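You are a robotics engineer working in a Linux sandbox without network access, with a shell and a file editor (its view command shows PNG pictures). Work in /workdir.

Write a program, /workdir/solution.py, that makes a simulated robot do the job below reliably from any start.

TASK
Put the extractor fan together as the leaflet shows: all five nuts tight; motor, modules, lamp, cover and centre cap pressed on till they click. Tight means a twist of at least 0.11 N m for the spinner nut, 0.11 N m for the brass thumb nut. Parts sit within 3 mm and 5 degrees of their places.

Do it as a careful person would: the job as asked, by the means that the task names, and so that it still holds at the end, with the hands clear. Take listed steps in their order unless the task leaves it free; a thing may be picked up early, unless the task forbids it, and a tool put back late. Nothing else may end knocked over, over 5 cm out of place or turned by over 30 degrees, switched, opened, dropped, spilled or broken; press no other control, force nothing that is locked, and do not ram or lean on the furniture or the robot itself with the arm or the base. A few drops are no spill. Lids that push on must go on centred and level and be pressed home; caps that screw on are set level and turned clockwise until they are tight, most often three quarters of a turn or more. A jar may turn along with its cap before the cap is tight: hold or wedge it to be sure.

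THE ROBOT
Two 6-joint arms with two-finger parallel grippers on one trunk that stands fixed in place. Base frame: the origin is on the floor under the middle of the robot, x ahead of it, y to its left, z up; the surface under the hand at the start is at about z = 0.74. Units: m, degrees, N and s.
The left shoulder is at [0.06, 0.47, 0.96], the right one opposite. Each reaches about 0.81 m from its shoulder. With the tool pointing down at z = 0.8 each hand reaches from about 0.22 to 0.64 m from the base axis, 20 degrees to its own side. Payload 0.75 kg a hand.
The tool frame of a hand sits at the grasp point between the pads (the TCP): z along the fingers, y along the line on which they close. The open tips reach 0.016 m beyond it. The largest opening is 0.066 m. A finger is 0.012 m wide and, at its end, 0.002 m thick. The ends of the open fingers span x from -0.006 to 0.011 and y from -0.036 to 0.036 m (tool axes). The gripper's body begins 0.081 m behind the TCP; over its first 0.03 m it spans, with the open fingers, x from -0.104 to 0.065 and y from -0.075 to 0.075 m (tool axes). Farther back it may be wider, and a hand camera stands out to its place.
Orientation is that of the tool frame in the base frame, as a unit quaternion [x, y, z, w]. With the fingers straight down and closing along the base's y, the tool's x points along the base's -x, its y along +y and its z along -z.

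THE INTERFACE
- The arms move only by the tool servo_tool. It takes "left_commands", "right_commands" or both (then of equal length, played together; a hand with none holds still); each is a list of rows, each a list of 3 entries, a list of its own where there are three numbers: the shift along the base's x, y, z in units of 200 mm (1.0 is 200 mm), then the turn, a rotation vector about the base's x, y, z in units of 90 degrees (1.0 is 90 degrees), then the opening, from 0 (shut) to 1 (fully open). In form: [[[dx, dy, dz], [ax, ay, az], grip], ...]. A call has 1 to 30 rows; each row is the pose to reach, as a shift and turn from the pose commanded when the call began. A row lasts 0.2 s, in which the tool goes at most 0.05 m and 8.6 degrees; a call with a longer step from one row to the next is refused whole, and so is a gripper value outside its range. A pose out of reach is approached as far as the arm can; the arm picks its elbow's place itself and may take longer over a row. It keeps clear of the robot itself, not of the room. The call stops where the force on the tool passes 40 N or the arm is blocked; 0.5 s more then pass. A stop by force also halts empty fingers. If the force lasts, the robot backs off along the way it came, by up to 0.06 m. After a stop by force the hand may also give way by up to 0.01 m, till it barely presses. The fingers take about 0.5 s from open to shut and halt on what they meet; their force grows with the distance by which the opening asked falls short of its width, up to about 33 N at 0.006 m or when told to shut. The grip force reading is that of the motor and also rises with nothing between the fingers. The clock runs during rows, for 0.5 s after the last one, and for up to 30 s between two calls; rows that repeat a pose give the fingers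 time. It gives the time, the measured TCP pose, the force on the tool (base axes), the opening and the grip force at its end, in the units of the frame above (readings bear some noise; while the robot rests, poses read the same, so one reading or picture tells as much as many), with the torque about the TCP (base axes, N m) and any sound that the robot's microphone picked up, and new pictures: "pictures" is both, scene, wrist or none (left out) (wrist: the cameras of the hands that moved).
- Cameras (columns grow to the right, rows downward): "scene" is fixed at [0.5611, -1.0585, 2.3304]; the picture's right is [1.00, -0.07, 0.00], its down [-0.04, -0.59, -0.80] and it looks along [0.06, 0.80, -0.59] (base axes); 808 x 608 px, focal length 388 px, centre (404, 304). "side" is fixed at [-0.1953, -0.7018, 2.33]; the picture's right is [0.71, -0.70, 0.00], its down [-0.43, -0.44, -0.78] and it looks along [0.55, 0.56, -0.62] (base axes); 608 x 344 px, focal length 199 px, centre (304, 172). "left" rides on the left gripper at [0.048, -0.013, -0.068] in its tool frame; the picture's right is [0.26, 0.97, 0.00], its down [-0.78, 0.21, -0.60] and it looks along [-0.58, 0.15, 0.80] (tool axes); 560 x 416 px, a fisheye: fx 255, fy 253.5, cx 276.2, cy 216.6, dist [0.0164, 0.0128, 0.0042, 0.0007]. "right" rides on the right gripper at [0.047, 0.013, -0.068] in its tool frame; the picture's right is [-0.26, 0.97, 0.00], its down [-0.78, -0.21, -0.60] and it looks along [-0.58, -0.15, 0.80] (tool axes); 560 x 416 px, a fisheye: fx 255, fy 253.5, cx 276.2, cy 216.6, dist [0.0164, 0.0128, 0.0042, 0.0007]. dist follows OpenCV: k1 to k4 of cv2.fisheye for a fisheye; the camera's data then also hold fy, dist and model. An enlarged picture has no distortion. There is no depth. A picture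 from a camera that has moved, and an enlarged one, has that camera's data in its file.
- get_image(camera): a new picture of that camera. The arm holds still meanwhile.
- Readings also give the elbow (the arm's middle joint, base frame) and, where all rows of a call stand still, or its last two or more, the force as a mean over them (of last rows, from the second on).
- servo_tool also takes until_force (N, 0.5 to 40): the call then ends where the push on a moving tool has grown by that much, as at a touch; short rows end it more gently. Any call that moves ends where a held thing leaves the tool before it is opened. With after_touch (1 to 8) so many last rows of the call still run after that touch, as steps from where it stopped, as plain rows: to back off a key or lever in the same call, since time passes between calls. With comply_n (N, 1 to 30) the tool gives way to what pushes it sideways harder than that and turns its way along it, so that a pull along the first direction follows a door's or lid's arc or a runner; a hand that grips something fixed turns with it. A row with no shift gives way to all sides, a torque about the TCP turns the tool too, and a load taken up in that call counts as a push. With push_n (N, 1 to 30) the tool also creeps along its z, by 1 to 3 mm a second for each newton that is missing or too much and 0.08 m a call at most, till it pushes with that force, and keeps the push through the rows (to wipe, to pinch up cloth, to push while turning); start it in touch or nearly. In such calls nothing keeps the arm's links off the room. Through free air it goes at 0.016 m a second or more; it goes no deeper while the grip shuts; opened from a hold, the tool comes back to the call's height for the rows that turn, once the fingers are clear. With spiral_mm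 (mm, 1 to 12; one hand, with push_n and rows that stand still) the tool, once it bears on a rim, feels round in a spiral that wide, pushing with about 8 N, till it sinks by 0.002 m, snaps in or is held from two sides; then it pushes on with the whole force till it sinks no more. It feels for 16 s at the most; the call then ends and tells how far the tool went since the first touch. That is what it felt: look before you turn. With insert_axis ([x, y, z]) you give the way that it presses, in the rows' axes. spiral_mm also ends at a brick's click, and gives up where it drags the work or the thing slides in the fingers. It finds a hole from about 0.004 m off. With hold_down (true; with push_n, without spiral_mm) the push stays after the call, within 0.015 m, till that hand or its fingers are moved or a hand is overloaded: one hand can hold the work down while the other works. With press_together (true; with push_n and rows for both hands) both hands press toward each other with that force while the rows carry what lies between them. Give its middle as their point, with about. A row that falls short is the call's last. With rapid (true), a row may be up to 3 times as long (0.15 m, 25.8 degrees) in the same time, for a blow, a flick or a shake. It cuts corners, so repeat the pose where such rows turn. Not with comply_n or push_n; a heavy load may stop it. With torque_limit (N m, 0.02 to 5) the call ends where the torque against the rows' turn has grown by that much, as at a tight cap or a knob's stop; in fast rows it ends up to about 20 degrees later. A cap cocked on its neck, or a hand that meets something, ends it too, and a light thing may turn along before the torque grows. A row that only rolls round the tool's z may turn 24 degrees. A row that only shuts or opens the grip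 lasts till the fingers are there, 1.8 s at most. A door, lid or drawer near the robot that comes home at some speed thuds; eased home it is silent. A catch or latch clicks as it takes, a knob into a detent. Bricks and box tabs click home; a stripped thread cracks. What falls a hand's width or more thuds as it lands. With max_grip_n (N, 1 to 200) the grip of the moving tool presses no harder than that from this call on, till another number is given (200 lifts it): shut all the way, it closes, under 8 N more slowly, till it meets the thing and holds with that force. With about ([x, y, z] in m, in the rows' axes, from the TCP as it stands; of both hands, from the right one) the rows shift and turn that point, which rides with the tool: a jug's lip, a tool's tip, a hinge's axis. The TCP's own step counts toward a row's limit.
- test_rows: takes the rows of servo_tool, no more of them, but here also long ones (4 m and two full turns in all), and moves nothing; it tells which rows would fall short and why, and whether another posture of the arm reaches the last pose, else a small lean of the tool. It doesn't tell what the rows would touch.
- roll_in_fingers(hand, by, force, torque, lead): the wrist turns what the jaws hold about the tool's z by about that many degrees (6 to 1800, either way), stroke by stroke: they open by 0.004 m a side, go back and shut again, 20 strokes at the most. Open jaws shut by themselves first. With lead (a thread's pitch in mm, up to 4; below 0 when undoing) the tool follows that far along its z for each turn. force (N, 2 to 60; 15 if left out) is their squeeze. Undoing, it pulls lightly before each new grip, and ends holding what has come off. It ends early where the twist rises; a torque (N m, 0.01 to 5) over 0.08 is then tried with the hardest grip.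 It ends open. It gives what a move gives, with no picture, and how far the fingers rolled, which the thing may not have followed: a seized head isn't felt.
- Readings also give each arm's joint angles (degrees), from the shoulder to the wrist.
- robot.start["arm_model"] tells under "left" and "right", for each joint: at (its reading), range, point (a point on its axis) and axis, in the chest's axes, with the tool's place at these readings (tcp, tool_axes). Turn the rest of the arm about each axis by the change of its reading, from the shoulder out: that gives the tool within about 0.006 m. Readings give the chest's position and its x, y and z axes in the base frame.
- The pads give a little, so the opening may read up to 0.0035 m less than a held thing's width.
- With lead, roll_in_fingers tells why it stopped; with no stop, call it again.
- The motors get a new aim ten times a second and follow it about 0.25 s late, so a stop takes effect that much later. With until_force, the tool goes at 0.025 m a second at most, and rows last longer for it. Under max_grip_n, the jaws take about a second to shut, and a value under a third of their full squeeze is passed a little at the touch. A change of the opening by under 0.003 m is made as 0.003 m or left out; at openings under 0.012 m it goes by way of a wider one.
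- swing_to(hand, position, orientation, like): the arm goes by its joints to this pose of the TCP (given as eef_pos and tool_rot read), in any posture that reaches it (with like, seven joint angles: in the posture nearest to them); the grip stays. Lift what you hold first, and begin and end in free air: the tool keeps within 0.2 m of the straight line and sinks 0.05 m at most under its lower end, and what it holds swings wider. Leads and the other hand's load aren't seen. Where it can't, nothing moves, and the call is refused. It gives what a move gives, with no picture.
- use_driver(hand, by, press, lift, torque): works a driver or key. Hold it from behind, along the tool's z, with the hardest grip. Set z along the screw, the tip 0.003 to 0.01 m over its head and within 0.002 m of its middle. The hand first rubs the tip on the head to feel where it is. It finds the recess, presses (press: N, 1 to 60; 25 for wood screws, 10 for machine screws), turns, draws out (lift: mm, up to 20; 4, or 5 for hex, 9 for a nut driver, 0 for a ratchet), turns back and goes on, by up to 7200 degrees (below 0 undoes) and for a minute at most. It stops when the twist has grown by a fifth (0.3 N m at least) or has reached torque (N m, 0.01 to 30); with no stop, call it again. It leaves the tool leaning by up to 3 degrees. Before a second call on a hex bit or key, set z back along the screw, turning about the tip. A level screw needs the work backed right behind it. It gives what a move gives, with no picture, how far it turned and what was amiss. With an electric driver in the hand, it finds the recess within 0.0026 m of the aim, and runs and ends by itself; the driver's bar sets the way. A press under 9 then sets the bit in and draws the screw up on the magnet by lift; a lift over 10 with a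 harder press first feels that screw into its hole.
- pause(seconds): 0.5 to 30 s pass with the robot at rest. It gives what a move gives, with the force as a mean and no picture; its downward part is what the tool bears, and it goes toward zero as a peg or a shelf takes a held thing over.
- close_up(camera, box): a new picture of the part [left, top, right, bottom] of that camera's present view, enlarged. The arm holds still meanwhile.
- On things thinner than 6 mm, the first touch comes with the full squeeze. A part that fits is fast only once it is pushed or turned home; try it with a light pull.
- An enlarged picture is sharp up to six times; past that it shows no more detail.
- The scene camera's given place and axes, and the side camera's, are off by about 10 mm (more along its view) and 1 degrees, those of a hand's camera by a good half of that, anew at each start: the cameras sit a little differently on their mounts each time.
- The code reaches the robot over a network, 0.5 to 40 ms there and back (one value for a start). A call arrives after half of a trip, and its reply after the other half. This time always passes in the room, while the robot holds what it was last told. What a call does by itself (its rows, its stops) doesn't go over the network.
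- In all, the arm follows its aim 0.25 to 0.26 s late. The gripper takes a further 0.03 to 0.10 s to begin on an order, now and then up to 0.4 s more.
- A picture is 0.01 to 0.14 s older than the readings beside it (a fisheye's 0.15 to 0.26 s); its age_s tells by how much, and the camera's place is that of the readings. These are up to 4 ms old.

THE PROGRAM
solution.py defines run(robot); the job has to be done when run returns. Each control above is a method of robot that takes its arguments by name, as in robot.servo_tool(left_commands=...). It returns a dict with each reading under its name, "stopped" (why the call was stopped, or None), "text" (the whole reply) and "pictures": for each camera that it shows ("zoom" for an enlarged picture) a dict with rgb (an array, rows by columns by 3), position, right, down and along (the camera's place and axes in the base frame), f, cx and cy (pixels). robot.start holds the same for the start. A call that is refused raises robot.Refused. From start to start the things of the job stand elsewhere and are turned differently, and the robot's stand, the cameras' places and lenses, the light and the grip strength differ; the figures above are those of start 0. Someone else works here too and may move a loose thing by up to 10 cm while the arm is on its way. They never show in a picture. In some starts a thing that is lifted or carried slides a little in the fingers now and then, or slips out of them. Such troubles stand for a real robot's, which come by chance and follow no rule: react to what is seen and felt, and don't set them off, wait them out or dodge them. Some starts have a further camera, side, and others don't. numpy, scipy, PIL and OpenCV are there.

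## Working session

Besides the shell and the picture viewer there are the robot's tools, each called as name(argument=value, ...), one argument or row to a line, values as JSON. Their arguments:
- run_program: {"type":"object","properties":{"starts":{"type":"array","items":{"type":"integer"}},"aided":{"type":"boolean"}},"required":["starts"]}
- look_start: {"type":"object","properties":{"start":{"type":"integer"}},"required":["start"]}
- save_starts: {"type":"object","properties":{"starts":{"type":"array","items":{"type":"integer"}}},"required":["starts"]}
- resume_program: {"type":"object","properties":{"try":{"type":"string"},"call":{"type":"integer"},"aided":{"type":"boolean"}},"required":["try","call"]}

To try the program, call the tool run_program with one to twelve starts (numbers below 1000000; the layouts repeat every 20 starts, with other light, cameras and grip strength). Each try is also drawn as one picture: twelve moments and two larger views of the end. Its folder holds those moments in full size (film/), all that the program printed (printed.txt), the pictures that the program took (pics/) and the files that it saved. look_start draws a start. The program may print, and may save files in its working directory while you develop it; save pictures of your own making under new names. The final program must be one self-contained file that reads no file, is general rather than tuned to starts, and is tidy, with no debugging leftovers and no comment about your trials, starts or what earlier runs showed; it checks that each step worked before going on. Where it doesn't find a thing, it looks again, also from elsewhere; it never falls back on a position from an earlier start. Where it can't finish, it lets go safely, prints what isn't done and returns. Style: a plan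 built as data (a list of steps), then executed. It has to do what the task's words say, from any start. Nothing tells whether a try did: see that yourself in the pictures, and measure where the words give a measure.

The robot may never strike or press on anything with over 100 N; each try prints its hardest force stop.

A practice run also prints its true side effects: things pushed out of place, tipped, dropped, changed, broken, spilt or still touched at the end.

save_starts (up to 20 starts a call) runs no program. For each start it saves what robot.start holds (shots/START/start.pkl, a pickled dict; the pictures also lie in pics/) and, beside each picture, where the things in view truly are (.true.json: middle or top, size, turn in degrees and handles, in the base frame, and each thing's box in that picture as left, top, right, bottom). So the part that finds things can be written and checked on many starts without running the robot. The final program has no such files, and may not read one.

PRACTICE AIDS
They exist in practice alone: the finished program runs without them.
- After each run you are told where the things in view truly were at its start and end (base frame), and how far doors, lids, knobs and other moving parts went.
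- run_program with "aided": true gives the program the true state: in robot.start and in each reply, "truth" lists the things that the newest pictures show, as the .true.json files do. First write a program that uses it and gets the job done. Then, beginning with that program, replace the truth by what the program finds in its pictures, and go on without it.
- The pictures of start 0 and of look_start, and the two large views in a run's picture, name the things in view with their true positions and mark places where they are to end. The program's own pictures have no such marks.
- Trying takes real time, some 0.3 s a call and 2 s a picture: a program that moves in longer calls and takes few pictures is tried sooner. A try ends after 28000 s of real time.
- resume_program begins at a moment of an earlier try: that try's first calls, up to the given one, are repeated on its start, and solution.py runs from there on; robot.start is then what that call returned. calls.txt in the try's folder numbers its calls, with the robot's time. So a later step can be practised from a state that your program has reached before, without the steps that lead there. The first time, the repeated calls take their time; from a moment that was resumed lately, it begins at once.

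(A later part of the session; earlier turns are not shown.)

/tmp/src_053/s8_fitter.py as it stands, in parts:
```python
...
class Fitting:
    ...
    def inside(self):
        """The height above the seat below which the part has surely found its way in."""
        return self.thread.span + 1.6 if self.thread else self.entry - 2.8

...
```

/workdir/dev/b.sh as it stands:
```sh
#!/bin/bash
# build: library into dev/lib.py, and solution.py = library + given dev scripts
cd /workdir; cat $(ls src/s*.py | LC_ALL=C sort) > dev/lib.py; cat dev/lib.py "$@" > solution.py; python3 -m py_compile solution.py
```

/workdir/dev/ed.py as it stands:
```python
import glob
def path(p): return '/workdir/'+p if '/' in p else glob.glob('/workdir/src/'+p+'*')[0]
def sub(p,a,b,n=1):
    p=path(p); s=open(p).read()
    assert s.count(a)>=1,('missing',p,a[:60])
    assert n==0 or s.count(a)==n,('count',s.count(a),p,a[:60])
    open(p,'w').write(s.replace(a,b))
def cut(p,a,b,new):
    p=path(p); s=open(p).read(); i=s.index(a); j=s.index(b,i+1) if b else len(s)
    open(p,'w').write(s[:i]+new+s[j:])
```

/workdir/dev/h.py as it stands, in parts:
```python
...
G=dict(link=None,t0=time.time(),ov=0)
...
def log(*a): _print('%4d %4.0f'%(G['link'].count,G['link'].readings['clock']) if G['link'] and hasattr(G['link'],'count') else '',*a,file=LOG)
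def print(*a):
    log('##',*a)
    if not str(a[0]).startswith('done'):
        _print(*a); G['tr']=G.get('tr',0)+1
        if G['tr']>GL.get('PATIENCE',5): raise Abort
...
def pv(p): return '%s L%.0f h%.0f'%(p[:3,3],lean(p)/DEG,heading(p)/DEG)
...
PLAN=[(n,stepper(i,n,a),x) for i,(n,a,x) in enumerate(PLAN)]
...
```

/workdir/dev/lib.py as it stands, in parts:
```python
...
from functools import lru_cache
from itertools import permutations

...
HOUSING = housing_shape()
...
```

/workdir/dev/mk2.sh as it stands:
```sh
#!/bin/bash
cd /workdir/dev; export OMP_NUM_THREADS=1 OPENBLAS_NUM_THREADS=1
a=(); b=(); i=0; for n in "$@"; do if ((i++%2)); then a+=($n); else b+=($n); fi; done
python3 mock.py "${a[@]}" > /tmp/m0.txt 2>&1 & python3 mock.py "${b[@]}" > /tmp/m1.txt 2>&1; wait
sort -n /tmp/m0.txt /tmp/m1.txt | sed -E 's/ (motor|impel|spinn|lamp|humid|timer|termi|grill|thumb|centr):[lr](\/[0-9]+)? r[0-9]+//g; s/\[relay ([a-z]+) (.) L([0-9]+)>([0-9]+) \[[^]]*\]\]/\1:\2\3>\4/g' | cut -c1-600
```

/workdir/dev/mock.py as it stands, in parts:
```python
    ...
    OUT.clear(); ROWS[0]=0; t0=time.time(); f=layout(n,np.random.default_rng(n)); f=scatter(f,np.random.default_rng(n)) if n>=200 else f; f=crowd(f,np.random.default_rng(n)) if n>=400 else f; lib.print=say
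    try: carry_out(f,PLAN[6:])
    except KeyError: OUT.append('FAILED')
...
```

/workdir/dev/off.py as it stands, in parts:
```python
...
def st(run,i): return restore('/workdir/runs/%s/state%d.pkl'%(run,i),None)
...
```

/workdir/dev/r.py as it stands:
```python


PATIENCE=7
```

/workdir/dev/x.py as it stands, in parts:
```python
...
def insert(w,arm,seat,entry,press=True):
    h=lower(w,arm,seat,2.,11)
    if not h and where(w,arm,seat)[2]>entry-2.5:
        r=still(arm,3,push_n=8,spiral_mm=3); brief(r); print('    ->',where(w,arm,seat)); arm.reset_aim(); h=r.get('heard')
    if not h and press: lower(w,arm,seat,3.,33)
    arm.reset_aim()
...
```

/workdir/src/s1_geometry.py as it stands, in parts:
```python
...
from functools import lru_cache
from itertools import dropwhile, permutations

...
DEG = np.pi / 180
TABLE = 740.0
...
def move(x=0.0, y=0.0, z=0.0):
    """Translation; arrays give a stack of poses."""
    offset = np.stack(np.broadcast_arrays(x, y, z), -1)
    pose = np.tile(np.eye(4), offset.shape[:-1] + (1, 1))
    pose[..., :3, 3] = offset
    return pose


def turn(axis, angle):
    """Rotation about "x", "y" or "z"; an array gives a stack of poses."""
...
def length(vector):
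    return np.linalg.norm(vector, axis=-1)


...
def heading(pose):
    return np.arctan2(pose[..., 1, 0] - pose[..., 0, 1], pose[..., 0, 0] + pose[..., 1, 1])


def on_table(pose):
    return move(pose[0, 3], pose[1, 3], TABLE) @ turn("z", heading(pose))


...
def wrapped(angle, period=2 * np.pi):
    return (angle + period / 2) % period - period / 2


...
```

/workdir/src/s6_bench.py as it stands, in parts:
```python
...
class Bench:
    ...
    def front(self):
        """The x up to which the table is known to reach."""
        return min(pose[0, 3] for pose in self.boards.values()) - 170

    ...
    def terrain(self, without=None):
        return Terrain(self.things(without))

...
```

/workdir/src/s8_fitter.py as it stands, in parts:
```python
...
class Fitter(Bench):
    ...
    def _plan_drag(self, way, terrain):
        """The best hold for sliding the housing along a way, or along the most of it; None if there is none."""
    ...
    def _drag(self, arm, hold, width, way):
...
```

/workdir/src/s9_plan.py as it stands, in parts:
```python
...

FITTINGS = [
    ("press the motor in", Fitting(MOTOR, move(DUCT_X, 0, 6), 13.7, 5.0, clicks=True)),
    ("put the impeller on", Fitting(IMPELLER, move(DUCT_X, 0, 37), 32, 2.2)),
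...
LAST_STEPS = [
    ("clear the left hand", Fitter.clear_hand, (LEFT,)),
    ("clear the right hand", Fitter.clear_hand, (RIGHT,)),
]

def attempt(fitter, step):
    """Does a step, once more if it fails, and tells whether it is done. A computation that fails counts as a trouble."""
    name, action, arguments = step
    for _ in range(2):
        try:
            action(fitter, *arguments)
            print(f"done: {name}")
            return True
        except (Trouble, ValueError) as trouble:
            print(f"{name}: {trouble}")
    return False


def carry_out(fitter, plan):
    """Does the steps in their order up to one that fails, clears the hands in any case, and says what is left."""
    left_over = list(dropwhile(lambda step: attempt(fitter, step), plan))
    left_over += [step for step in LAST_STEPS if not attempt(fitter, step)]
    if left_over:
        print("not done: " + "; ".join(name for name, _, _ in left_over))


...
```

```bash
cd /workdir; cat > /tmp/e.py <<'E'
from ed import *
sub('s1_','from itertools import dropwhile, permutations','from itertools import permutations')
sub('s9_','''def attempt(fitter, step):
    """Does a step, once more if it fails, and tells whether it is done. A computation that fails counts as a trouble."""
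''','''def do_step(fitter, step):
    """Does a step, once more if it or one of its computations fails, and tells whether it is done."""
''')
sub('s9_','''    left_over = list(dropwhile(lambda step: attempt(fitter, step), plan))
    left_over += [step for step in LAST_STEPS if not attempt(fitter, step)]
''','''    left_over = list(plan)
    while left_over and do_step(fitter, left_over[0]):
        left_over.pop(0)
    left_over += [step for step in LAST_STEPS if not do_step(fitter, step)]
''')
sub('s9_','''FITTINGS = [
''','''# The parts in the leaflet's order: seat on the housing, and the heights above it at which they enter and are inside.
FITTINGS = [
''')
sub('dev/mock.py','PLAN[6:]','PLAN[7:]')
E
cd dev; PYTHONPATH=. python3 /tmp/e.py; cd ..; dev/b.sh; timeout 500 dev/mk2.sh 10 1 5 201 202 401; grep -n "== 9\|== 10\|##\|dragged" runs/056_start90/log.txt | cut -c1-200 | head -30; cat dev/stat.py | cut -c1-200
```

```text
1 11s sim 232 [drag r [313.  22.] 32>-88] thumb:l32>0
5 8s sim 203 [drag r [329.  19.] -93>-93]
10 14s sim 277 [drag r [316. -11.] 174>-86] spinn:l180>90 spinn:l90>0 timer:r90>0
201 25s sim 334 [drag l [349.  86.] 69>59] lamp:r0>0 humid:r0>0 timer:r12>0 termi:r0>0 thumb:l43>0 centr:r0>0
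202 23s sim 311 [drag r [322.  16.] 132>-88] spinn:l180>90 spinn:l90>0 timer:r180>90 timer:r90>0 thumb:l18>0
401 11s sim 235 crowd lamp humidity sensor [drag r [323.  23.] -50>-90] lamp:r90>0 thumb:l18>0
13:  22   37 ## done: calibrate the left arm
16:  25   45 ## done: find the leaflet
19:  27   48 ## done: find the left board
33:  47   83 ## done: calibrate the right arm
36:  49   86 ## done: find the right board
60:  69  135 ## done: find the parts
66:  80  158   dragged right [397.5 -65.  740. ] L0 h174 -> [307.5 -50.  740. ] L0 h-86 got [313.5 -52.9 739.9] L0 h-94 hold [21.6  0.  63. ] pitch 0
67:  80  158 ## done: bring the housing within reach
83: 113  202 ## done: press the motor in
101: 147  248 ## done: put the impeller on
102: 147  248 == 9 tighten the spinner nut (real 482 s, cpu 39)
157: 293  468 ## done: tighten the spinner nut
158: 293  468 == 10 press the lamp in (real 869 s, cpu 51)
169: 315  506 ## lamp: the right hand cannot put the lamp on as it holds it; trying again
184: 344  542 ## done: press the lamp in
198: 366  573 ## done: press the humidity sensor in
221: 414  656 ## done: press the timer in
223: 414  656 ## terminal cover: no hand gets to the place of the terminal cover; trying again
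224: 416  659 ## terminal cover: no hand gets to the place of the terminal cover; trying again
225: 418  662 ## terminal cover: no hand gets to the place of the terminal cover; trying again
226: 418  662 ## terminal cover: no hand gets to the place of the terminal cover; trying again
227: 418  662 ## terminal cover: no hand gets to the place of the terminal cover; trying again
228: 418  662 ## terminal cover: no hand gets to the place of the terminal cover; trying again
229: 418  662 ## terminal cover: no hand gets to the place of the terminal cover; trying again
import glob,re,sys,collections
R=collections.defaultdict(list)
for p in sorted(glob.glob('/workdir/runs/%s/log.txt'%sys.argv[1])):
    step=None; cur=None
    for l in open(p):
        m=re.search(r'== (\d+) (.*) \(real',l)
        if m: step=re.sub(r' \d$','',m.group(2)); cur=None
        m=re.search(r'  held (\S+) \[(.*?)\] L(\S+)',l)
        if m and not (cur and 'ins' not in cur): cur=dict(run=p.split('/')[-2][4:].replace('start',''),sp=0); R[step].append(cur)
        if m: cur['L']=float(m.group(3))
        if cur is None: continue
        if '   spiral' in l: cur['sp']+=1
        m=re.search(r'inserted \[(.*?)\] L(\d+)',l)
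        if m: cur['ins']=[float(x) for x in m.group(1).split()]
        m=re.search(r'  press (\w+) F (\S+)',l)
        if m and 'click' not in cur: cur['click']=m.group(1)=='True'
        if 'trying again' in l: cur['again']=l.split('##')[1].strip()[:60]
for s,L in R.items():
    L=[c for c in L if 'ins' in c]
    print('##',s,len(L))
    for lo,hi in ((0,6),(6,15),(15,24),(24,99)):
        X=[c for c in L if lo<=c['L']<hi]
        if X: print('   lean %d-%d n %d spiral1 %d spiral2 %d noclick %d again %d'%(lo,hi,len(X),sum(c['sp']==1 for c in X),sum(c['sp']>1 for c in X),sum(c.get('click')==False for c in X),sum('again' 
```

```bash
cd /workdir; dev/b.sh dev/r.py dev/h.py; python3 - <<'E'
exec(open('/workdir/dev/off.py').read())
for i in (9,10,13):
    f=st('056_start90',i); print(i,pv(f.housing),f.front())
E
cat > dev/x2.py <<'E'


def provoke(f):
    if not G.get('ten'): return
    target=move(TARGET[0],TARGET[1],TABLE)@turn('z',TARGET[2]*DEG)
    for _ in range(2):
        here=on_table(f.housing); d=wrapped(heading(target)-heading(here)); s=np.linspace(0,1,20)
        if abs(d)<10*DEG: break
        way=move(*(here[:3,3]+s[:,None]*(target[:3,3]-here[:3,3])).T)@turn('z',heading(here)+s*d)
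        drag=f._plan_drag(way,f.terrain(HOUSING)); log('PROVOKE',drag is not None)
        if drag: f._drag(*drag)
PLAN.insert(11,('provoke',provoke,()))
PLAN.insert(2,('mark',lambda f:G.update(ten=abs(wrapped(heading(f.housing)-174*DEG))<6*DEG and length(f.housing[:2,3]-[408,-56])<40),()))
E
```

```text
9 [314.3 -54.1 739.9] L0 h-94 221.35023224013014
10 [317.9 -42.6 740. ] L0 h-79 221.35023224013014
13 [283.7 -18.6 739.9] L0 h-168 221.35023224013014
```

```bash
cd /workdir; echo "TARGET=(283.7,-18.6,-168)" >> dev/x2.py; dev/b.sh dev/r.py dev/h.py dev/x2.py; rm -rf /tmp/src_058; cp -r src /tmp/src_058; sed -n 102,170p runs/056_start90/log.txt | cut -c1-170 | grep -v "servo_tool"
```

```text
 147  248 == 9 tighten the spinner nut (real 482 s, cpu 39)
 147  248   hold left pitch 144 lean 36 w 24.0 relay [412.4 325.2 761. ] L90 h-84 0.9s
 150  257   loose spinner nut 0.78 (other way 0.54) [294.8  89.9 757.9] L180 h-5 moved [ 0.1  0.1 -0. ]
 150  257   hold left pitch 144 lean 36 w 24.0 relay [412.4 325.2 761. ] L90 h-84 0.9s
 153  261    settle True [ 0.2 -0.1  0.2] F 2.8 n 2
 154  263   grab miss [0.5 0.4 0.1] w 22.6
 162  276    descend [-1.1  0.   0.4] F 13.2/11.5 n 5
 164  279   hold left pitch 36 lean 54 w 24.0 relay [329.4 160.  749. ] L0 h-114 1.1s
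 167  292   loose spinner nut 0.67 (other way 0.40) [412.7 323.3 759.7] L89 h-29 moved [-0.7 -1.9 -1.2]
 167  292   hold left pitch 36 lean 54 w 24.0 relay [329.4 160.  749. ] L0 h-60 1.0s
 172  298    settle True [-0.8  0.4  0.9] F 4.6 n 4
 173  300   grab miss [-0.7  0.3  0.9] w 23.0
 179  311    descend [-1.1 -0.1 -0.5] F 13.3/10.4 n 4
 181  313   hold left pitch 0 lean 0 w 24.0  0.1s
 183  317   loose spinner nut 0.54 (other way 0.30) [330.3 160.2 749.1] L1 h-0 moved [-0.2  0.1  0.1]
 183  317   hold left pitch 0 lean 0 w 24.0  0.1s
 187  322    settle True [ 0.6 -0.5 -0.3] F 4.7 n 3
 188  323   grab miss [ 0.5 -0.7  0.1] w 23.0
 190  328   housing 0.61 [ 0.7 -0.8  0. ] [-0.1 -0.  -0.5]
 190  328   held 0.55 [ 0.5 -0.1 19.3] L0.8 slid [ 0.  -0.  -0.1] [ 0.7 -0.5 -0. ] w 23.0
 196  334    settle True [-0.2 -0.3  0.5] F 2.8 n 5
 200  337    descend [-0.1 -1.1 -5.8] F 11.3/9.5 n 4
 200  337   inserted [ 1.1 -0.   5.8] L0 h-0
 202  342    roll None 159 [-1.1 -0.8  4.7] F 0.8 M 0.06 w 23.0
 206  346    centre [-0.7  0.4 -1.8] -> [-0.3  0.  -1. ] n 2
 208  349   housing 0.64 [ 0.1  2.6 -0. ] [ 0.  -0.   5.8]
 211  358    roll None 160 [-1.4 -0.2  3.4] F 6.6 M 0.02 w 22.6
 215  364   housing 0.64 [-0.9 -0.8  0. ] [ 0.  0. -1.]
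 216  365    centre [-1.1  4.3 -3.6] -> [ 0.2 -0.   0.5] n 1
 219  373    roll None 159 [-2.9 -1.7  2. ] F 10.1 M 0.11 w 22.2
 223  378   housing 0.63 [-2.  -3.8  0. ] [-0.   0.  -5.4]
 226  381    centre [ 0.4  2.6 -0.4] -> [-0.7 -0.1  0.1] n 3
 229  387    roll None 159 [-2.4 -1.9  1.7] F 3.2 M 0.02 w 22.2
 233  393   housing 0.64 [-2.1  1.5  0. ] [0.1 0.  5. ]
 234  394    centre [ 0.5  2.  -2.1] -> [0.6 0.5 1.7] n 1
 237  402    roll None 159 [-4.4 -2.5 -1.7] F 5.0 M 0.03 w 22.2
 241  408   housing 0.66 [-3.2 -2.  -0. ] [ 0.  -0.  -1.3]
 243  410    centre [0.2 2.1 0.7] -> [0.4 0.2 1.6] n 2
 246  417    roll None 159 [-4.9 -2.4 -1.5] F 6.8 M 0.05 w 22.2
 249  420    centre [ 0.9 -3.5  1.5] -> [ 0.2 -0.8 -0.6] n 1
 251  423   housing 0.66 [-1.7 -3.   0.1] [-0.   0.  -3.2]
 256  428    centre [-0.2  3.6 -0.8] -> [-0.4  2.  -5.3] n 5
 259  434    roll None 158 [-1.   0.9  4.9] F 0.6 M 0.16 w 22.6
 266  441    centre [-3.1  0.7 -7. ] -> [-0.5  0.9 -3.2] n 5
 268  444   housing 0.40 [-1.9  3.2 -0. ] [-0.  -0.   3.3]
 273  450    centre [3.4 0.8 1.9] -> [-0.9 -0.3 -1.8] n 5
 277  454    roll the torque grew -154 [-1.6 -0.9  1.7] F -3.1 M 0.16 w 22.6
 282  458    centre [ 0.8  1.2 -1.8] -> [-0.4 -0.1 -1. ] n 3
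 284  459   housing 0.52 [-1.1  7.  -0. ] [ 0.  -0.  14.4]
 286  461    centre [-1.4 -0.  -1.1] -> [-0.7 -0.1 -0.7] n 2
 290  466    roll the torque grew -151 [-3.5  0.7  0.5] F -2.2 M 0.13 w 22.6
 293  468   housing 0.43 [ 0.5 -0.8  0. ] [ 0.   0.  -1.5]
 293  468   seated 0.66 [-0.  0.  0.] L0 h-0
 293  468 ## done: tighten the spinner nut
 293  468 == 10 press the lamp in (real 869 s, cpu 51)
 293  468   hold right pitch 0 lean 0 w 14.0  0.1s
 296  477   loose lamp 0.62 (other way 0.15) [ 497.2 -445.4  748.6] L1 h-0 moved [-3.   0.8  1.5]
 296  477   hold right pitch 0 lean 0 w 14.0  0.1s
 301  482    settle True [ 0.3 -0.3 -0.4] F 4.5 n 4
 302  484   grab miss [ 0.4 -0.1 -0.2] w 12.9
 304  488   housing 0.14 [ 0.1  0.7 -0.1] [0.  0.  0.6]
 304  488   held 0.71 [ 0.3 -0.3 27.6] L1.7 slid [-0.2 -0.1  0.4] [ 0.8 -1.5 -0. ] w 12.9
 306  492   housing 0.29 [-1.5  1.2 -0. ] [ 0.  -0.   0.4]
 306  492   search housing 0.59 [283.5 -17.6 740.1] L0 h-168
 313  503    descend [-0.2 -0.1  0.4] F 12.8/10.1 n 5
 315  506 ## lamp: the right hand cannot put the lamp on as it holds it; trying again
 317  508   hold right pitch 10 lean 10 w 14.0  0.1s
```

run_program(
  starts=[150,170,100,102,103,104,109,111,113,116,119,128],
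  aided=false,
)

```text
start 150: the program crashed; ended at 245 s after 156 calls; force stops 0; side effects: none; picture: runs/058_start150/film.png
truly, at the start (base frame, m): fan housing middle [0.408, -0.056, 0.779], turned 174.0 degrees; impeller middle [0.383, 0.359, 0.761], turned -58.0 degrees; fan grille middle [0.547, 0.291, 0.761], turned -77.0 degrees; fan motor middle [0.371, 0.147, 0.78], turned -87.0 degrees; spinner nut middle [0.302, 0.098, 0.749], turned -97.0 degrees; timer module middle [0.328, -0.527, 0.751], turned -55.0 degrees; humidity sensor middle [0.39, -0.333, 0.764], turned 90.0 degrees; pilot lamp middle [0.514, -0.436, 0.761], turned 94.0 degrees; terminal cover middle [0.561, -0.373, 0.767], turned 105.0 degrees; brass thumb nut middle [0.332, 0.223, 0.755], turned -20.0 degrees; brass thumb nut middle [0.422, 0.237, 0.755], turned 131.0 degrees; brass thumb nut middle [0.468, -0.406, 0.755], turned -10.0 degrees; brass thumb nut middle [0.431, -0.391, 0.755], turned -89.0 degrees; brass centre cap middle [0.374, -0.235, 0.756], turned 146.0 degrees; fan parts board middle [0.423, 0.256, 0.744], turned -94.0 degrees; fan fittings board middle [0.407, -0.369, 0.744], turned -90.0 degrees
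truly, at the end (base frame, m): fan housing middle [0.323, -0.032, 0.779], turned -90.0 degrees; impeller middle [0.323, -0.003, 0.789], turned -103.0 degrees; fan grille middle [0.547, 0.291, 0.761], turned -77.0 degrees; fan motor middle [0.323, -0.002, 0.778], turned -103.0 degrees; spinner nut middle [0.302, 0.098, 0.749], turned -97.0 degrees; timer module middle [0.328, -0.527, 0.751], turned -55.0 degrees; humidity sensor middle [0.39, -0.333, 0.764], turned 90.0 degrees; pilot lamp middle [0.514, -0.436, 0.761], turned 94.0 degrees; terminal cover middle [0.561, -0.373, 0.767], turned 105.0 degrees; brass thumb nut middle [0.332, 0.223, 0.755], turned -20.0 degrees; brass thumb nut middle [0.422, 0.237, 0.755], turned 131.0 degrees; brass thumb nut middle [0.468, -0.406, 0.755], turned -10.0 degrees; brass thumb nut middle [0.431, -0.391, 0.755], turned -89.0 degrees; brass centre cap middle [0.374, -0.235, 0.756], turned 146.0 degrees; fan fittings board middle [0.407, -0.369, 0.744], turned -90.0 degrees; fan parts board middle [0.423, 0.256, 0.744], turned -94.0 degrees
Traceback (most recent call last):
  File "solution.py", line 2515, in run
    else: carry_out(Fitter(robot,[f for _,f in FITTINGS]),PLAN[:GL.get('LAST')])
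          ~~~~~~~~~^^^^^^^^^^^^^^^^^^^^^^^^^^^^^^^^^^^^^^^^^^^^^^^^^^^^^^^^^^^^^
  File "solution.py", line 2401, in carry_out
    while left_over and do_step(fitter, left_over[0]):
                        ~~~~~~~^^^^^^^^^^^^^^^^^^^^^^
  File "solution.py", line 2390, in do_step
    action(fitter, *arguments)
    ~~~~~~^^^^^^^^^^^^^^^^^^^^
  File "solution.py", line 2509, in go
    G['step']=i; log('== %d %s (real %.0f s, cpu %.0f)'%(i,name,time.time()-G['t0'],time.process_time())); getattr(f,action.__name__)(*a)
                                                                                                           ~~~~~~~~~~~~~~~~~~~~~~~~~~^^^^
  File "solution.py", line 2282, in fit_part
    self._make_fast(fitting, part, arm)
    ~~~~~~~~~~~~~~~^^^^^^^^^^^^^^^^^^^^
  File "solution.py", line 2315, in _make_fast
    arm, pose = self._see_seated(fitting, part, arm)
                ~~~~~~~~~~~~~~~~^^^^^^^^^^^^^^^^^^^^
  File "solution.py", line 2257, in _see_seated
    pose = self.measure_seated(arm, part, fitting.entry) if arm else None
           ~~~~~~~~~~~~~~~~~~~^^^^^^^^^^^^^^^^^^^^^^^^^^
  File "solution.py", line 2437, in g
    r=f(*a,**k)
  File "solution.py", line 1582, in measure_seated
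    match = best_of(rate(view, kind, fit([view], kind.shape, pose, 2.0, (pose, SEATED)), whole=False)
  File "solution.py", line 659, in best_of
    return max(matches, key=lambda match: match.score)
  File "solution.py", line 1582, in <genexpr>
    match = best_of(rate(view, kind, fit([view], kind.shape, pose, 2.0, (pose, SEATED)), whole=False)
                    ~~~~^^^^^^^^^^^^^^^^^^^^^^^^^^^^^^^^^^^^^^^^^^^^^^^^^^^^^^^^^^^^^^^^^^^^^^^^^^^^^
  File "solution.py", line 2438, in g
    if after: after(r,c,*a,**k)
              ~~~~~^^^^^^^^^^^^
TypeError: <lambda>() got an unexpected keyword argument 'whole'

start 170: the program crashed; ended at 233 s after 148 calls; force stops 0; side effects: none; picture: runs/058_start170/film.png
truly, at the start (base frame, m): fan housing middle [0.408, -0.056, 0.779], turned 174.0 degrees; impeller middle [0.383, 0.359, 0.761], turned -58.0 degrees; fan grille middle [0.547, 0.291, 0.761], turned -77.0 degrees; fan motor middle [0.371, 0.147, 0.78], turned -87.0 degrees; spinner nut middle [0.302, 0.098, 0.749], turned -97.0 degrees; timer module middle [0.328, -0.527, 0.751], turned -55.0 degrees; humidity sensor middle [0.39, -0.333, 0.764], turned 90.0 degrees; pilot lamp middle [0.514, -0.436, 0.761], turned 94.0 degrees; terminal cover middle [0.561, -0.373, 0.767], turned 105.0 degrees; brass thumb nut middle [0.332, 0.223, 0.755], turned -20.0 degrees; brass thumb nut middle [0.422, 0.237, 0.755], turned 131.0 degrees; brass thumb nut middle [0.468, -0.406, 0.755], turned -10.0 degrees; brass thumb nut middle [0.431, -0.391, 0.755], turned -89.0 degrees; brass centre cap middle [0.374, -0.235, 0.756], turned 146.0 degrees; fan fittings board middle [0.407, -0.369, 0.744], turned -90.0 degrees; fan parts board middle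 [0.423, 0.256, 0.744], turned -94.0 degrees
truly, at the end (base frame, m): fan housing middle [0.324, -0.045, 0.779], turned -93.0 degrees; impeller middle [0.325, -0.016, 0.789], turned -105.0 degrees; fan grille middle [0.547, 0.291, 0.761], turned -77.0 degrees; fan motor middle [0.326, -0.015, 0.778], turned -107.0 degrees; spinner nut middle [0.302, 0.098, 0.749], turned -97.0 degrees; timer module middle [0.328, -0.527, 0.751], turned -55.0 degrees; humidity sensor middle [0.39, -0.333, 0.764], turned 90.0 degrees; pilot lamp middle [0.514, -0.436, 0.761], turned 94.0 degrees; terminal cover middle [0.561, -0.373, 0.767], turned 105.0 degrees; brass thumb nut middle [0.332, 0.223, 0.755], turned -20.0 degrees; brass thumb nut middle [0.422, 0.237, 0.755], turned 131.0 degrees; brass thumb nut middle [0.468, -0.406, 0.755], turned -10.0 degrees; brass thumb nut middle [0.431, -0.391, 0.755], turned -89.0 degrees; brass centre cap middle [0.374, -0.235, 0.756], turned 146.0 degrees; fan fittings board middle [0.407, -0.369, 0.744], turned -90.0 degrees; fan parts board middle [0.423, 0.256, 0.744], turned -94.0 degrees
Traceback (most recent call last):
  File "solution.py", line 2515, in run
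    else: carry_out(Fitter(robot,[f for _,f in FITTINGS]),PLAN[:GL.get('LAST')])
          ~~~~~~~~~^^^^^^^^^^^^^^^^^^^^^^^^^^^^^^^^^^^^^^^^^^^^^^^^^^^^^^^^^^^^^
  File "solution.py", line 2401, in carry_out
    while left_over and do_step(fitter, left_over[0]):
                        ~~~~~~~^^^^^^^^^^^^^^^^^^^^^^
  File "solution.py", line 2390, in do_step
    action(fitter, *arguments)
    ~~~~~~^^^^^^^^^^^^^^^^^^^^
  File "solution.py", line 2509, in go
    G['step']=i; log('== %d %s (real %.0f s, cpu %.0f)'%(i,name,time.time()-G['t0'],time.process_time())); getattr(f,action.__name__)(*a)
                                                                                                           ~~~~~~~~~~~~~~~~~~~~~~~~~~^^^^
  File "solution.py", line 2282, in fit_part
    self._make_fast(fitting, part, arm)
    ~~~~~~~~~~~~~~~^^^^^^^^^^^^^^^^^^^^
  File "solution.py", line 2315, in _make_fast
    arm, pose = self._see_seated(fitting, part, arm)
                ~~~~~~~~~~~~~~~~^^^^^^^^^^^^^^^^^^^^
  File "solution.py", line 2257, in _see_seated
    pose = self.measure_seated(arm, part, fitting.entry) if arm else None
           ~~~~~~~~~~~~~~~~~~~^^^^^^^^^^^^^^^^^^^^^^^^^^
  File "solution.py", line 2437, in g
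    r=f(*a,**k)
  File "solution.py", line 1582, in measure_seated
    match = best_of(rate(view, kind, fit([view], kind.shape, pose, 2.0, (pose, SEATED)), whole=False)
  File "solution.py", line 659, in best_of
    return max(matches, key=lambda match: match.score)
  File "solution.py", line 1582, in <genexpr>
    match = best_of(rate(view, kind, fit([view], kind.shape, pose, 2.0, (pose, SEATED)), whole=False)
                    ~~~~^^^^^^^^^^^^^^^^^^^^^^^^^^^^^^^^^^^^^^^^^^^^^^^^^^^^^^^^^^^^^^^^^^^^^^^^^^^^^
  File "solution.py", line 2438, in g
    if after: after(r,c,*a,**k)
              ~~~~~^^^^^^^^^^^^
TypeError: <lambda>() got an unexpected keyword argument 'whole'

start 100: the program crashed; ended at 247 s after 152 calls; force stops 0; side effects: none; picture: runs/058_start100/film.png
truly, at the start (base frame, m): fan housing middle [0.442, -0.027, 0.779], turned -2.0 degrees; impeller middle [0.349, 0.444, 0.761], turned 164.0 degrees; fan grille middle [0.486, 0.338, 0.761], turned 177.0 degrees; fan motor middle [0.321, 0.216, 0.78], turned -125.0 degrees; spinner nut middle [0.534, 0.189, 0.758], turned 126.0 degrees; timer module middle [0.4, -0.192, 0.764], turned 178.0 degrees; humidity sensor middle [0.322, -0.421, 0.764], turned -19.0 degrees; pilot lamp middle [0.528, -0.367, 0.761], turned 161.0 degrees; terminal cover middle [0.381, -0.351, 0.767], turned -99.0 degrees; brass thumb nut middle [0.354, 0.291, 0.755], turned 48.0 degrees; brass thumb nut middle [0.468, 0.169, 0.75], turned 173.0 degrees; brass thumb nut middle [0.531, -0.23, 0.755], turned 30.0 degrees; brass thumb nut middle [0.577, -0.34, 0.755], turned -90.0 degrees; brass centre cap middle [0.303, -0.175, 0.752], turned 33.0 degrees; fan fittings board middle [0.433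, -0.327, 0.744], turned -93.0 degrees; fan parts board middle [0.435, 0.319, 0.744], turned -93.0 degrees
truly, at the end (base frame, m): fan housing middle [0.341, -0.013, 0.779], turned -89.0 degrees; impeller middle [0.34, 0.018, 0.789], turned 119.0 degrees; fan grille middle [0.486, 0.338, 0.761], turned 177.0 degrees; fan motor middle [0.341, 0.017, 0.778], turned -139.0 degrees; spinner nut middle [0.534, 0.189, 0.758], turned 126.0 degrees; timer module middle [0.4, -0.192, 0.764], turned 178.0 degrees; humidity sensor middle [0.322, -0.421, 0.764], turned -19.0 degrees; pilot lamp middle [0.528, -0.367, 0.761], turned 161.0 degrees; terminal cover middle [0.381, -0.351, 0.767], turned -99.0 degrees; brass thumb nut middle [0.354, 0.291, 0.755], turned 48.0 degrees; brass thumb nut middle [0.468, 0.169, 0.75], turned 173.0 degrees; brass thumb nut middle [0.577, -0.34, 0.755], turned -90.0 degrees; brass centre cap middle [0.303, -0.175, 0.752], turned 33.0 degrees; fan fittings board middle [0.433, -0.327, 0.744], turned -93.0 degrees; fan parts board middle [0.435, 0.319, 0.744], turned -93.0 degrees; fan leaflet middle [0.732, 0.058, 0.873], turned -95.0 degrees
Traceback (most recent call last):
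  File "solution.py", line 2515, in run
    else: carry_out(Fitter(robot,[f for _,f in FITTINGS]),PLAN[:GL.get('LAST')])
          ~~~~~~~~~^^^^^^^^^^^^^^^^^^^^^^^^^^^^^^^^^^^^^^^^^^^^^^^^^^^^^^^^^^^^^
  File "solution.py", line 2401, in carry_out
    while left_over and do_step(fitter, left_over[0]):
                        ~~~~~~~^^^^^^^^^^^^^^^^^^^^^^
  File "solution.py", line 2390, in do_step
    action(fitter, *arguments)
    ~~~~~~^^^^^^^^^^^^^^^^^^^^
  File "solution.py", line 2509, in go
    G['step']=i; log('== %d %s (real %.0f s, cpu %.0f)'%(i,name,time.time()-G['t0'],time.process_time())); getattr(f,action.__name__)(*a)
                                                                                                           ~~~~~~~~~~~~~~~~~~~~~~~~~~^^^^
  File "solution.py", line 2282, in fit_part
    self._make_fast(fitting, part, arm)
    ~~~~~~~~~~~~~~~^^^^^^^^^^^^^^^^^^^^
  File "solution.py", line 2315, in _make_fast
    arm, pose = self._see_seated(fitting, part, arm)
                ~~~~~~~~~~~~~~~~^^^^^^^^^^^^^^^^^^^^
  File "solution.py", line 2257, in _see_seated
    pose = self.measure_seated(arm, part, fitting.entry) if arm else None
           ~~~~~~~~~~~~~~~~~~~^^^^^^^^^^^^^^^^^^^^^^^^^^
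  File "solution.py", line 2437, in g
    r=f(*a,**k)
  File "solution.py", line 1582, in measure_seated
    match = best_of(rate(view, kind, fit([view], kind.shape, pose, 2.0, (pose, SEATED)), whole=False)
  File "solution.py", line 659, in best_of
    return max(matches, key=lambda match: match.score)
  File "solution.py", line 1582, in <genexpr>
    match = best_of(rate(view, kind, fit([view], kind.shape, pose, 2.0, (pose, SEATED)), whole=False)
                    ~~~~^^^^^^^^^^^^^^^^^^^^^^^^^^^^^^^^^^^^^^^^^^^^^^^^^^^^^^^^^^^^^^^^^^^^^^^^^^^^^
  File "solution.py", line 2438, in g
    if after: after(r,c,*a,**k)
              ~~~~~^^^^^^^^^^^^
TypeError: <lambda>() got an unexpected keyword argument 'whole'

start 102: the program crashed; ended at 292 s after 182 calls; force stops 0; side effects: none; picture: runs/058_start102/film.png
truly, at the start (base frame, m): fan housing middle [0.386, 0.138, 0.779], turned -7.0 degrees; impeller middle [0.347, 0.528, 0.761], turned 7.0 degrees; fan grille middle [0.507, 0.549, 0.761], turned 92.0 degrees; fan motor middle [0.302, 0.284, 0.78], turned -159.0 degrees; spinner nut middle [0.455, 0.283, 0.758], turned -30.0 degrees; timer module middle [0.316, -0.394, 0.751], turned 92.0 degrees; humidity sensor middle [0.411, -0.209, 0.764], turned 92.0 degrees; pilot lamp middle [0.36, -0.162, 0.761], turned 49.0 degrees; terminal cover middle [0.307, -0.277, 0.767], turned -86.0 degrees; brass thumb nut middle [0.31, 0.388, 0.755], turned 74.0 degrees; brass thumb nut middle [0.515, 0.272, 0.751], turned -128.0 degrees; brass thumb nut middle [0.308, -0.335, 0.755], turned -170.0 degrees; brass thumb nut middle [0.529, -0.337, 0.755], turned -102.0 degrees; brass centre cap middle [0.553, -0.094, 0.752], turned 151.0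 degrees; fan parts board middle [0.413, 0.414, 0.744], turned -89.0 degrees; fan fittings board middle [0.41, -0.233, 0.744], turned -93.0 degrees
truly, at the end (base frame, m): fan housing middle [0.348, 0.002, 0.779], turned -171.0 degrees; impeller middle [0.378, 0.006, 0.789], turned -67.0 degrees; fan grille middle [0.507, 0.549, 0.761], turned 92.0 degrees; fan motor middle [0.378, 0.007, 0.778], turned 179.0 degrees; spinner nut middle [0.455, 0.283, 0.758], turned -30.0 degrees; timer module middle [0.316, -0.394, 0.751], turned 92.0 degrees; humidity sensor middle [0.411, -0.21, 0.764], turned 93.0 degrees; pilot lamp middle [0.359, -0.164, 0.761], turned 49.0 degrees; terminal cover middle [0.307, -0.279, 0.767], turned -86.0 degrees; brass thumb nut middle [0.31, 0.388, 0.755], turned 74.0 degrees; brass thumb nut middle [0.515, 0.272, 0.751], turned -128.0 degrees; brass thumb nut middle [0.308, -0.337, 0.755], turned -170.0 degrees; brass thumb nut middle [0.529, -0.338, 0.755], turned -102.0 degrees; brass centre cap middle [0.552, -0.095, 0.752], turned 150.0 degrees; fan fittings board middle [0.409, -0.234, 0.744], turned -93.0 degrees; fan leaflet middle [0.698, 0.182, 0.873], turned -90.0 degrees
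Traceback (most recent call last):
  File "solution.py", line 2515, in run
    else: carry_out(Fitter(robot,[f for _,f in FITTINGS]),PLAN[:GL.get('LAST')])
          ~~~~~~~~~^^^^^^^^^^^^^^^^^^^^^^^^^^^^^^^^^^^^^^^^^^^^^^^^^^^^^^^^^^^^^
  File "solution.py", line 2401, in carry_out
    while left_over and do_step(fitter, left_over[0]):
                        ~~~~~~~^^^^^^^^^^^^^^^^^^^^^^
  File "solution.py", line 2390, in do_step
    action(fitter, *arguments)
    ~~~~~~^^^^^^^^^^^^^^^^^^^^
  File "solution.py", line 2509, in go
    G['step']=i; log('== %d %s (real %.0f s, cpu %.0f)'%(i,name,time.time()-G['t0'],time.process_time())); getattr(f,action.__name__)(*a)
                                                                                                           ~~~~~~~~~~~~~~~~~~~~~~~~~~^^^^
  File "solution.py", line 2282, in fit_part
    self._make_fast(fitting, part, arm)
    ~~~~~~~~~~~~~~~^^^^^^^^^^^^^^^^^^^^
  File "solution.py", line 2315, in _make_fast
    arm, pose = self._see_seated(fitting, part, arm)
                ~~~~~~~~~~~~~~~~^^^^^^^^^^^^^^^^^^^^
  File "solution.py", line 2257, in _see_seated
    pose = self.measure_seated(arm, part, fitting.entry) if arm else None
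           ~~~~~~~~~~~~~~~~~~~^^^^^^^^^^^^^^^^^^^^^^^^^^
  File "solution.py", line 2437, in g
    r=f(*a,**k)
  File "solution.py", line 1582, in measure_seated
    match = best_of(rate(view, kind, fit([view], kind.shape, pose, 2.0, (pose, SEATED)), whole=False)
  File "solution.py", line 659, in best_of
    return max(matches, key=lambda match: match.score)
  File "solution.py", line 1582, in <genexpr>
    match = best_of(rate(view, kind, fit([view], kind.shape, pose, 2.0, (pose, SEATED)), whole=False)
                    ~~~~^^^^^^^^^^^^^^^^^^^^^^^^^^^^^^^^^^^^^^^^^^^^^^^^^^^^^^^^^^^^^^^^^^^^^^^^^^^^^
  File "solution.py", line 2438, in g
    if after: after(r,c,*a,**k)
              ~~~~~^^^^^^^^^^^^
TypeError: <lambda>() got an unexpected keyword argument 'whole'

start 103: the program crashed; ended at 252 s after 159 calls; force stops 0; side effects: none; picture: runs/058_start103/film.png
truly, at the start (base frame, m): fan housing middle [0.438, 0.001, 0.779], turned -74.0 degrees; impeller middle [0.442, 0.325, 0.761], turned 171.0 degrees; fan grille middle [0.578, 0.401, 0.761], turned -95.0 degrees; fan motor middle [0.338, 0.213, 0.78], turned 11.0 degrees; spinner nut middle [0.402, 0.452, 0.758], turned -137.0 degrees; timer module middle [0.468, -0.283, 0.764], turned 107.0 degrees; humidity sensor middle [0.304, -0.212, 0.764], turned 122.0 degrees; pilot lamp middle [0.289, -0.25, 0.761], turned 166.0 degrees; terminal cover middle [0.525, -0.46, 0.765], turned -129.0 degrees; brass thumb nut middle [0.322, 0.45, 0.755], turned 131.0 degrees; brass thumb nut middle [0.525, 0.213, 0.755], turned 90.0 degrees; brass thumb nut middle [0.554, -0.379, 0.755], turned -132.0 degrees; brass thumb nut middle [0.581, -0.218, 0.755], turned 108.0 degrees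; brass centre cap middle [0.338, -0.357, 0.756], turned 31.0 degrees; fan parts board middle [0.447, 0.324, 0.744], turned -89.0 degrees; fan fittings board middle [0.438, -0.315, 0.744], turned -86.0 degrees
truly, at the end (base frame, m): fan housing middle [0.354, -0.018, 0.779], turned -90.0 degrees; impeller middle [0.354, 0.012, 0.789], turned 129.0 degrees; fan grille middle [0.578, 0.401, 0.761], turned -95.0 degrees; fan motor middle [0.354, 0.012, 0.778], turned -4.0 degrees; spinner nut middle [0.402, 0.452, 0.758], turned -137.0 degrees; timer module middle [0.468, -0.283, 0.764], turned 107.0 degrees; humidity sensor middle [0.304, -0.212, 0.764], turned 122.0 degrees; pilot lamp middle [0.289, -0.25, 0.761], turned 166.0 degrees; terminal cover middle [0.525, -0.46, 0.765], turned -129.0 degrees; brass thumb nut middle [0.322, 0.45, 0.755], turned 131.0 degrees; brass thumb nut middle [0.525, 0.213, 0.755], turned 90.0 degrees; brass thumb nut middle [0.554, -0.379, 0.755], turned -132.0 degrees; brass thumb nut middle [0.581, -0.218, 0.755], turned 108.0 degrees; brass centre cap middle [0.338, -0.357, 0.756], turned 31.0 degrees; fan fittings board middle [0.438, -0.315, 0.744], turned -86.0 degrees; fan parts board middle [0.447, 0.324, 0.744], turned -89.0 degrees
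Traceback (most recent call last):
  File "solution.py", line 2515, in run
    else: carry_out(Fitter(robot,[f for _,f in FITTINGS]),PLAN[:GL.get('LAST')])
          ~~~~~~~~~^^^^^^^^^^^^^^^^^^^^^^^^^^^^^^^^^^^^^^^^^^^^^^^^^^^^^^^^^^^^^
  File "solution.py", line 2401, in carry_out
    while left_over and do_step(fitter, left_over[0]):
                        ~~~~~~~^^^^^^^^^^^^^^^^^^^^^^
  File "solution.py", line 2390, in do_step
    action(fitter, *arguments)
    ~~~~~~^^^^^^^^^^^^^^^^^^^^
  File "solution.py", line 2509, in go
    G['step']=i; log('== %d %s (real %.0f s, cpu %.0f)'%(i,name,time.time()-G['t0'],time.process_time())); getattr(f,action.__name__)(*a)
                                                                                                           ~~~~~~~~~~~~~~~~~~~~~~~~~~^^^^
  File "solution.py", line 2282, in fit_part
    self._make_fast(fitting, part, arm)
    ~~~~~~~~~~~~~~~^^^^^^^^^^^^^^^^^^^^
  File "solution.py", line 2315, in _make_fast
    arm, pose = self._see_seated(fitting, part, arm)
                ~~~~~~~~~~~~~~~~^^^^^^^^^^^^^^^^^^^^
  File "solution.py", line 2257, in _see_seated
    pose = self.measure_seated(arm, part, fitting.entry) if arm else None
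           ~~~~~~~~~~~~~~~~~~~^^^^^^^^^^^^^^^^^^^^^^^^^^
  File "solution.py", line 2437, in g
    r=f(*a,**k)
  File "solution.py", line 1582, in measure_seated
    match = best_of(rate(view, kind, fit([view], kind.shape, pose, 2.0, (pose, SEATED)), whole=False)
  File "solution.py", line 659, in best_of
    return max(matches, key=lambda match: match.score)
  File "solution.py", line 1582, in <genexpr>
    match = best_of(rate(view, kind, fit([view], kind.shape, pose, 2.0, (pose, SEATED)), whole=False)
                    ~~~~^^^^^^^^^^^^^^^^^^^^^^^^^^^^^^^^^^^^^^^^^^^^^^^^^^^^^^^^^^^^^^^^^^^^^^^^^^^^^
  File "solution.py", line 2438, in g
    if after: after(r,c,*a,**k)
              ~~~~~^^^^^^^^^^^^
TypeError: <lambda>() got an unexpected keyword argument 'whole'

start 104: the program crashed; ended at 213 s after 139 calls; force stops 0; side effects: none; picture: runs/058_start104/film.png
truly, at the start (base frame, m): fan housing middle [0.441, 0.122, 0.779], turned -15.0 degrees; impeller middle [0.363, 0.561, 0.761], turned 69.0 degrees; fan grille middle [0.575, 0.505, 0.76], turned 179.0 degrees; fan motor middle [0.466, 0.332, 0.78], turned -166.0 degrees; spinner nut middle [0.276, 0.319, 0.753], turned -1.0 degrees; timer module middle [0.346, -0.305, 0.762], turned -137.0 degrees; humidity sensor middle [0.286, -0.291, 0.764], turned -178.0 degrees; pilot lamp middle [0.566, -0.101, 0.761], turned 33.0 degrees; terminal cover middle [0.509, -0.307, 0.764], turned 69.0 degrees; brass thumb nut middle [0.352, 0.442, 0.755], turned -75.0 degrees; brass thumb nut middle [0.389, 0.361, 0.755], turned 131.0 degrees; brass thumb nut middle [0.329, -0.172, 0.755], turned -175.0 degrees; brass thumb nut middle [0.59, -0.179, 0.746], turned -167.0 degrees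; brass centre cap middle [0.474, -0.17, 0.756], turned 35.0 degrees; fan parts board middle [0.413, 0.464, 0.744], turned -90.0 degrees; fan fittings board middle [0.419, -0.159, 0.744], turned -87.0 degrees
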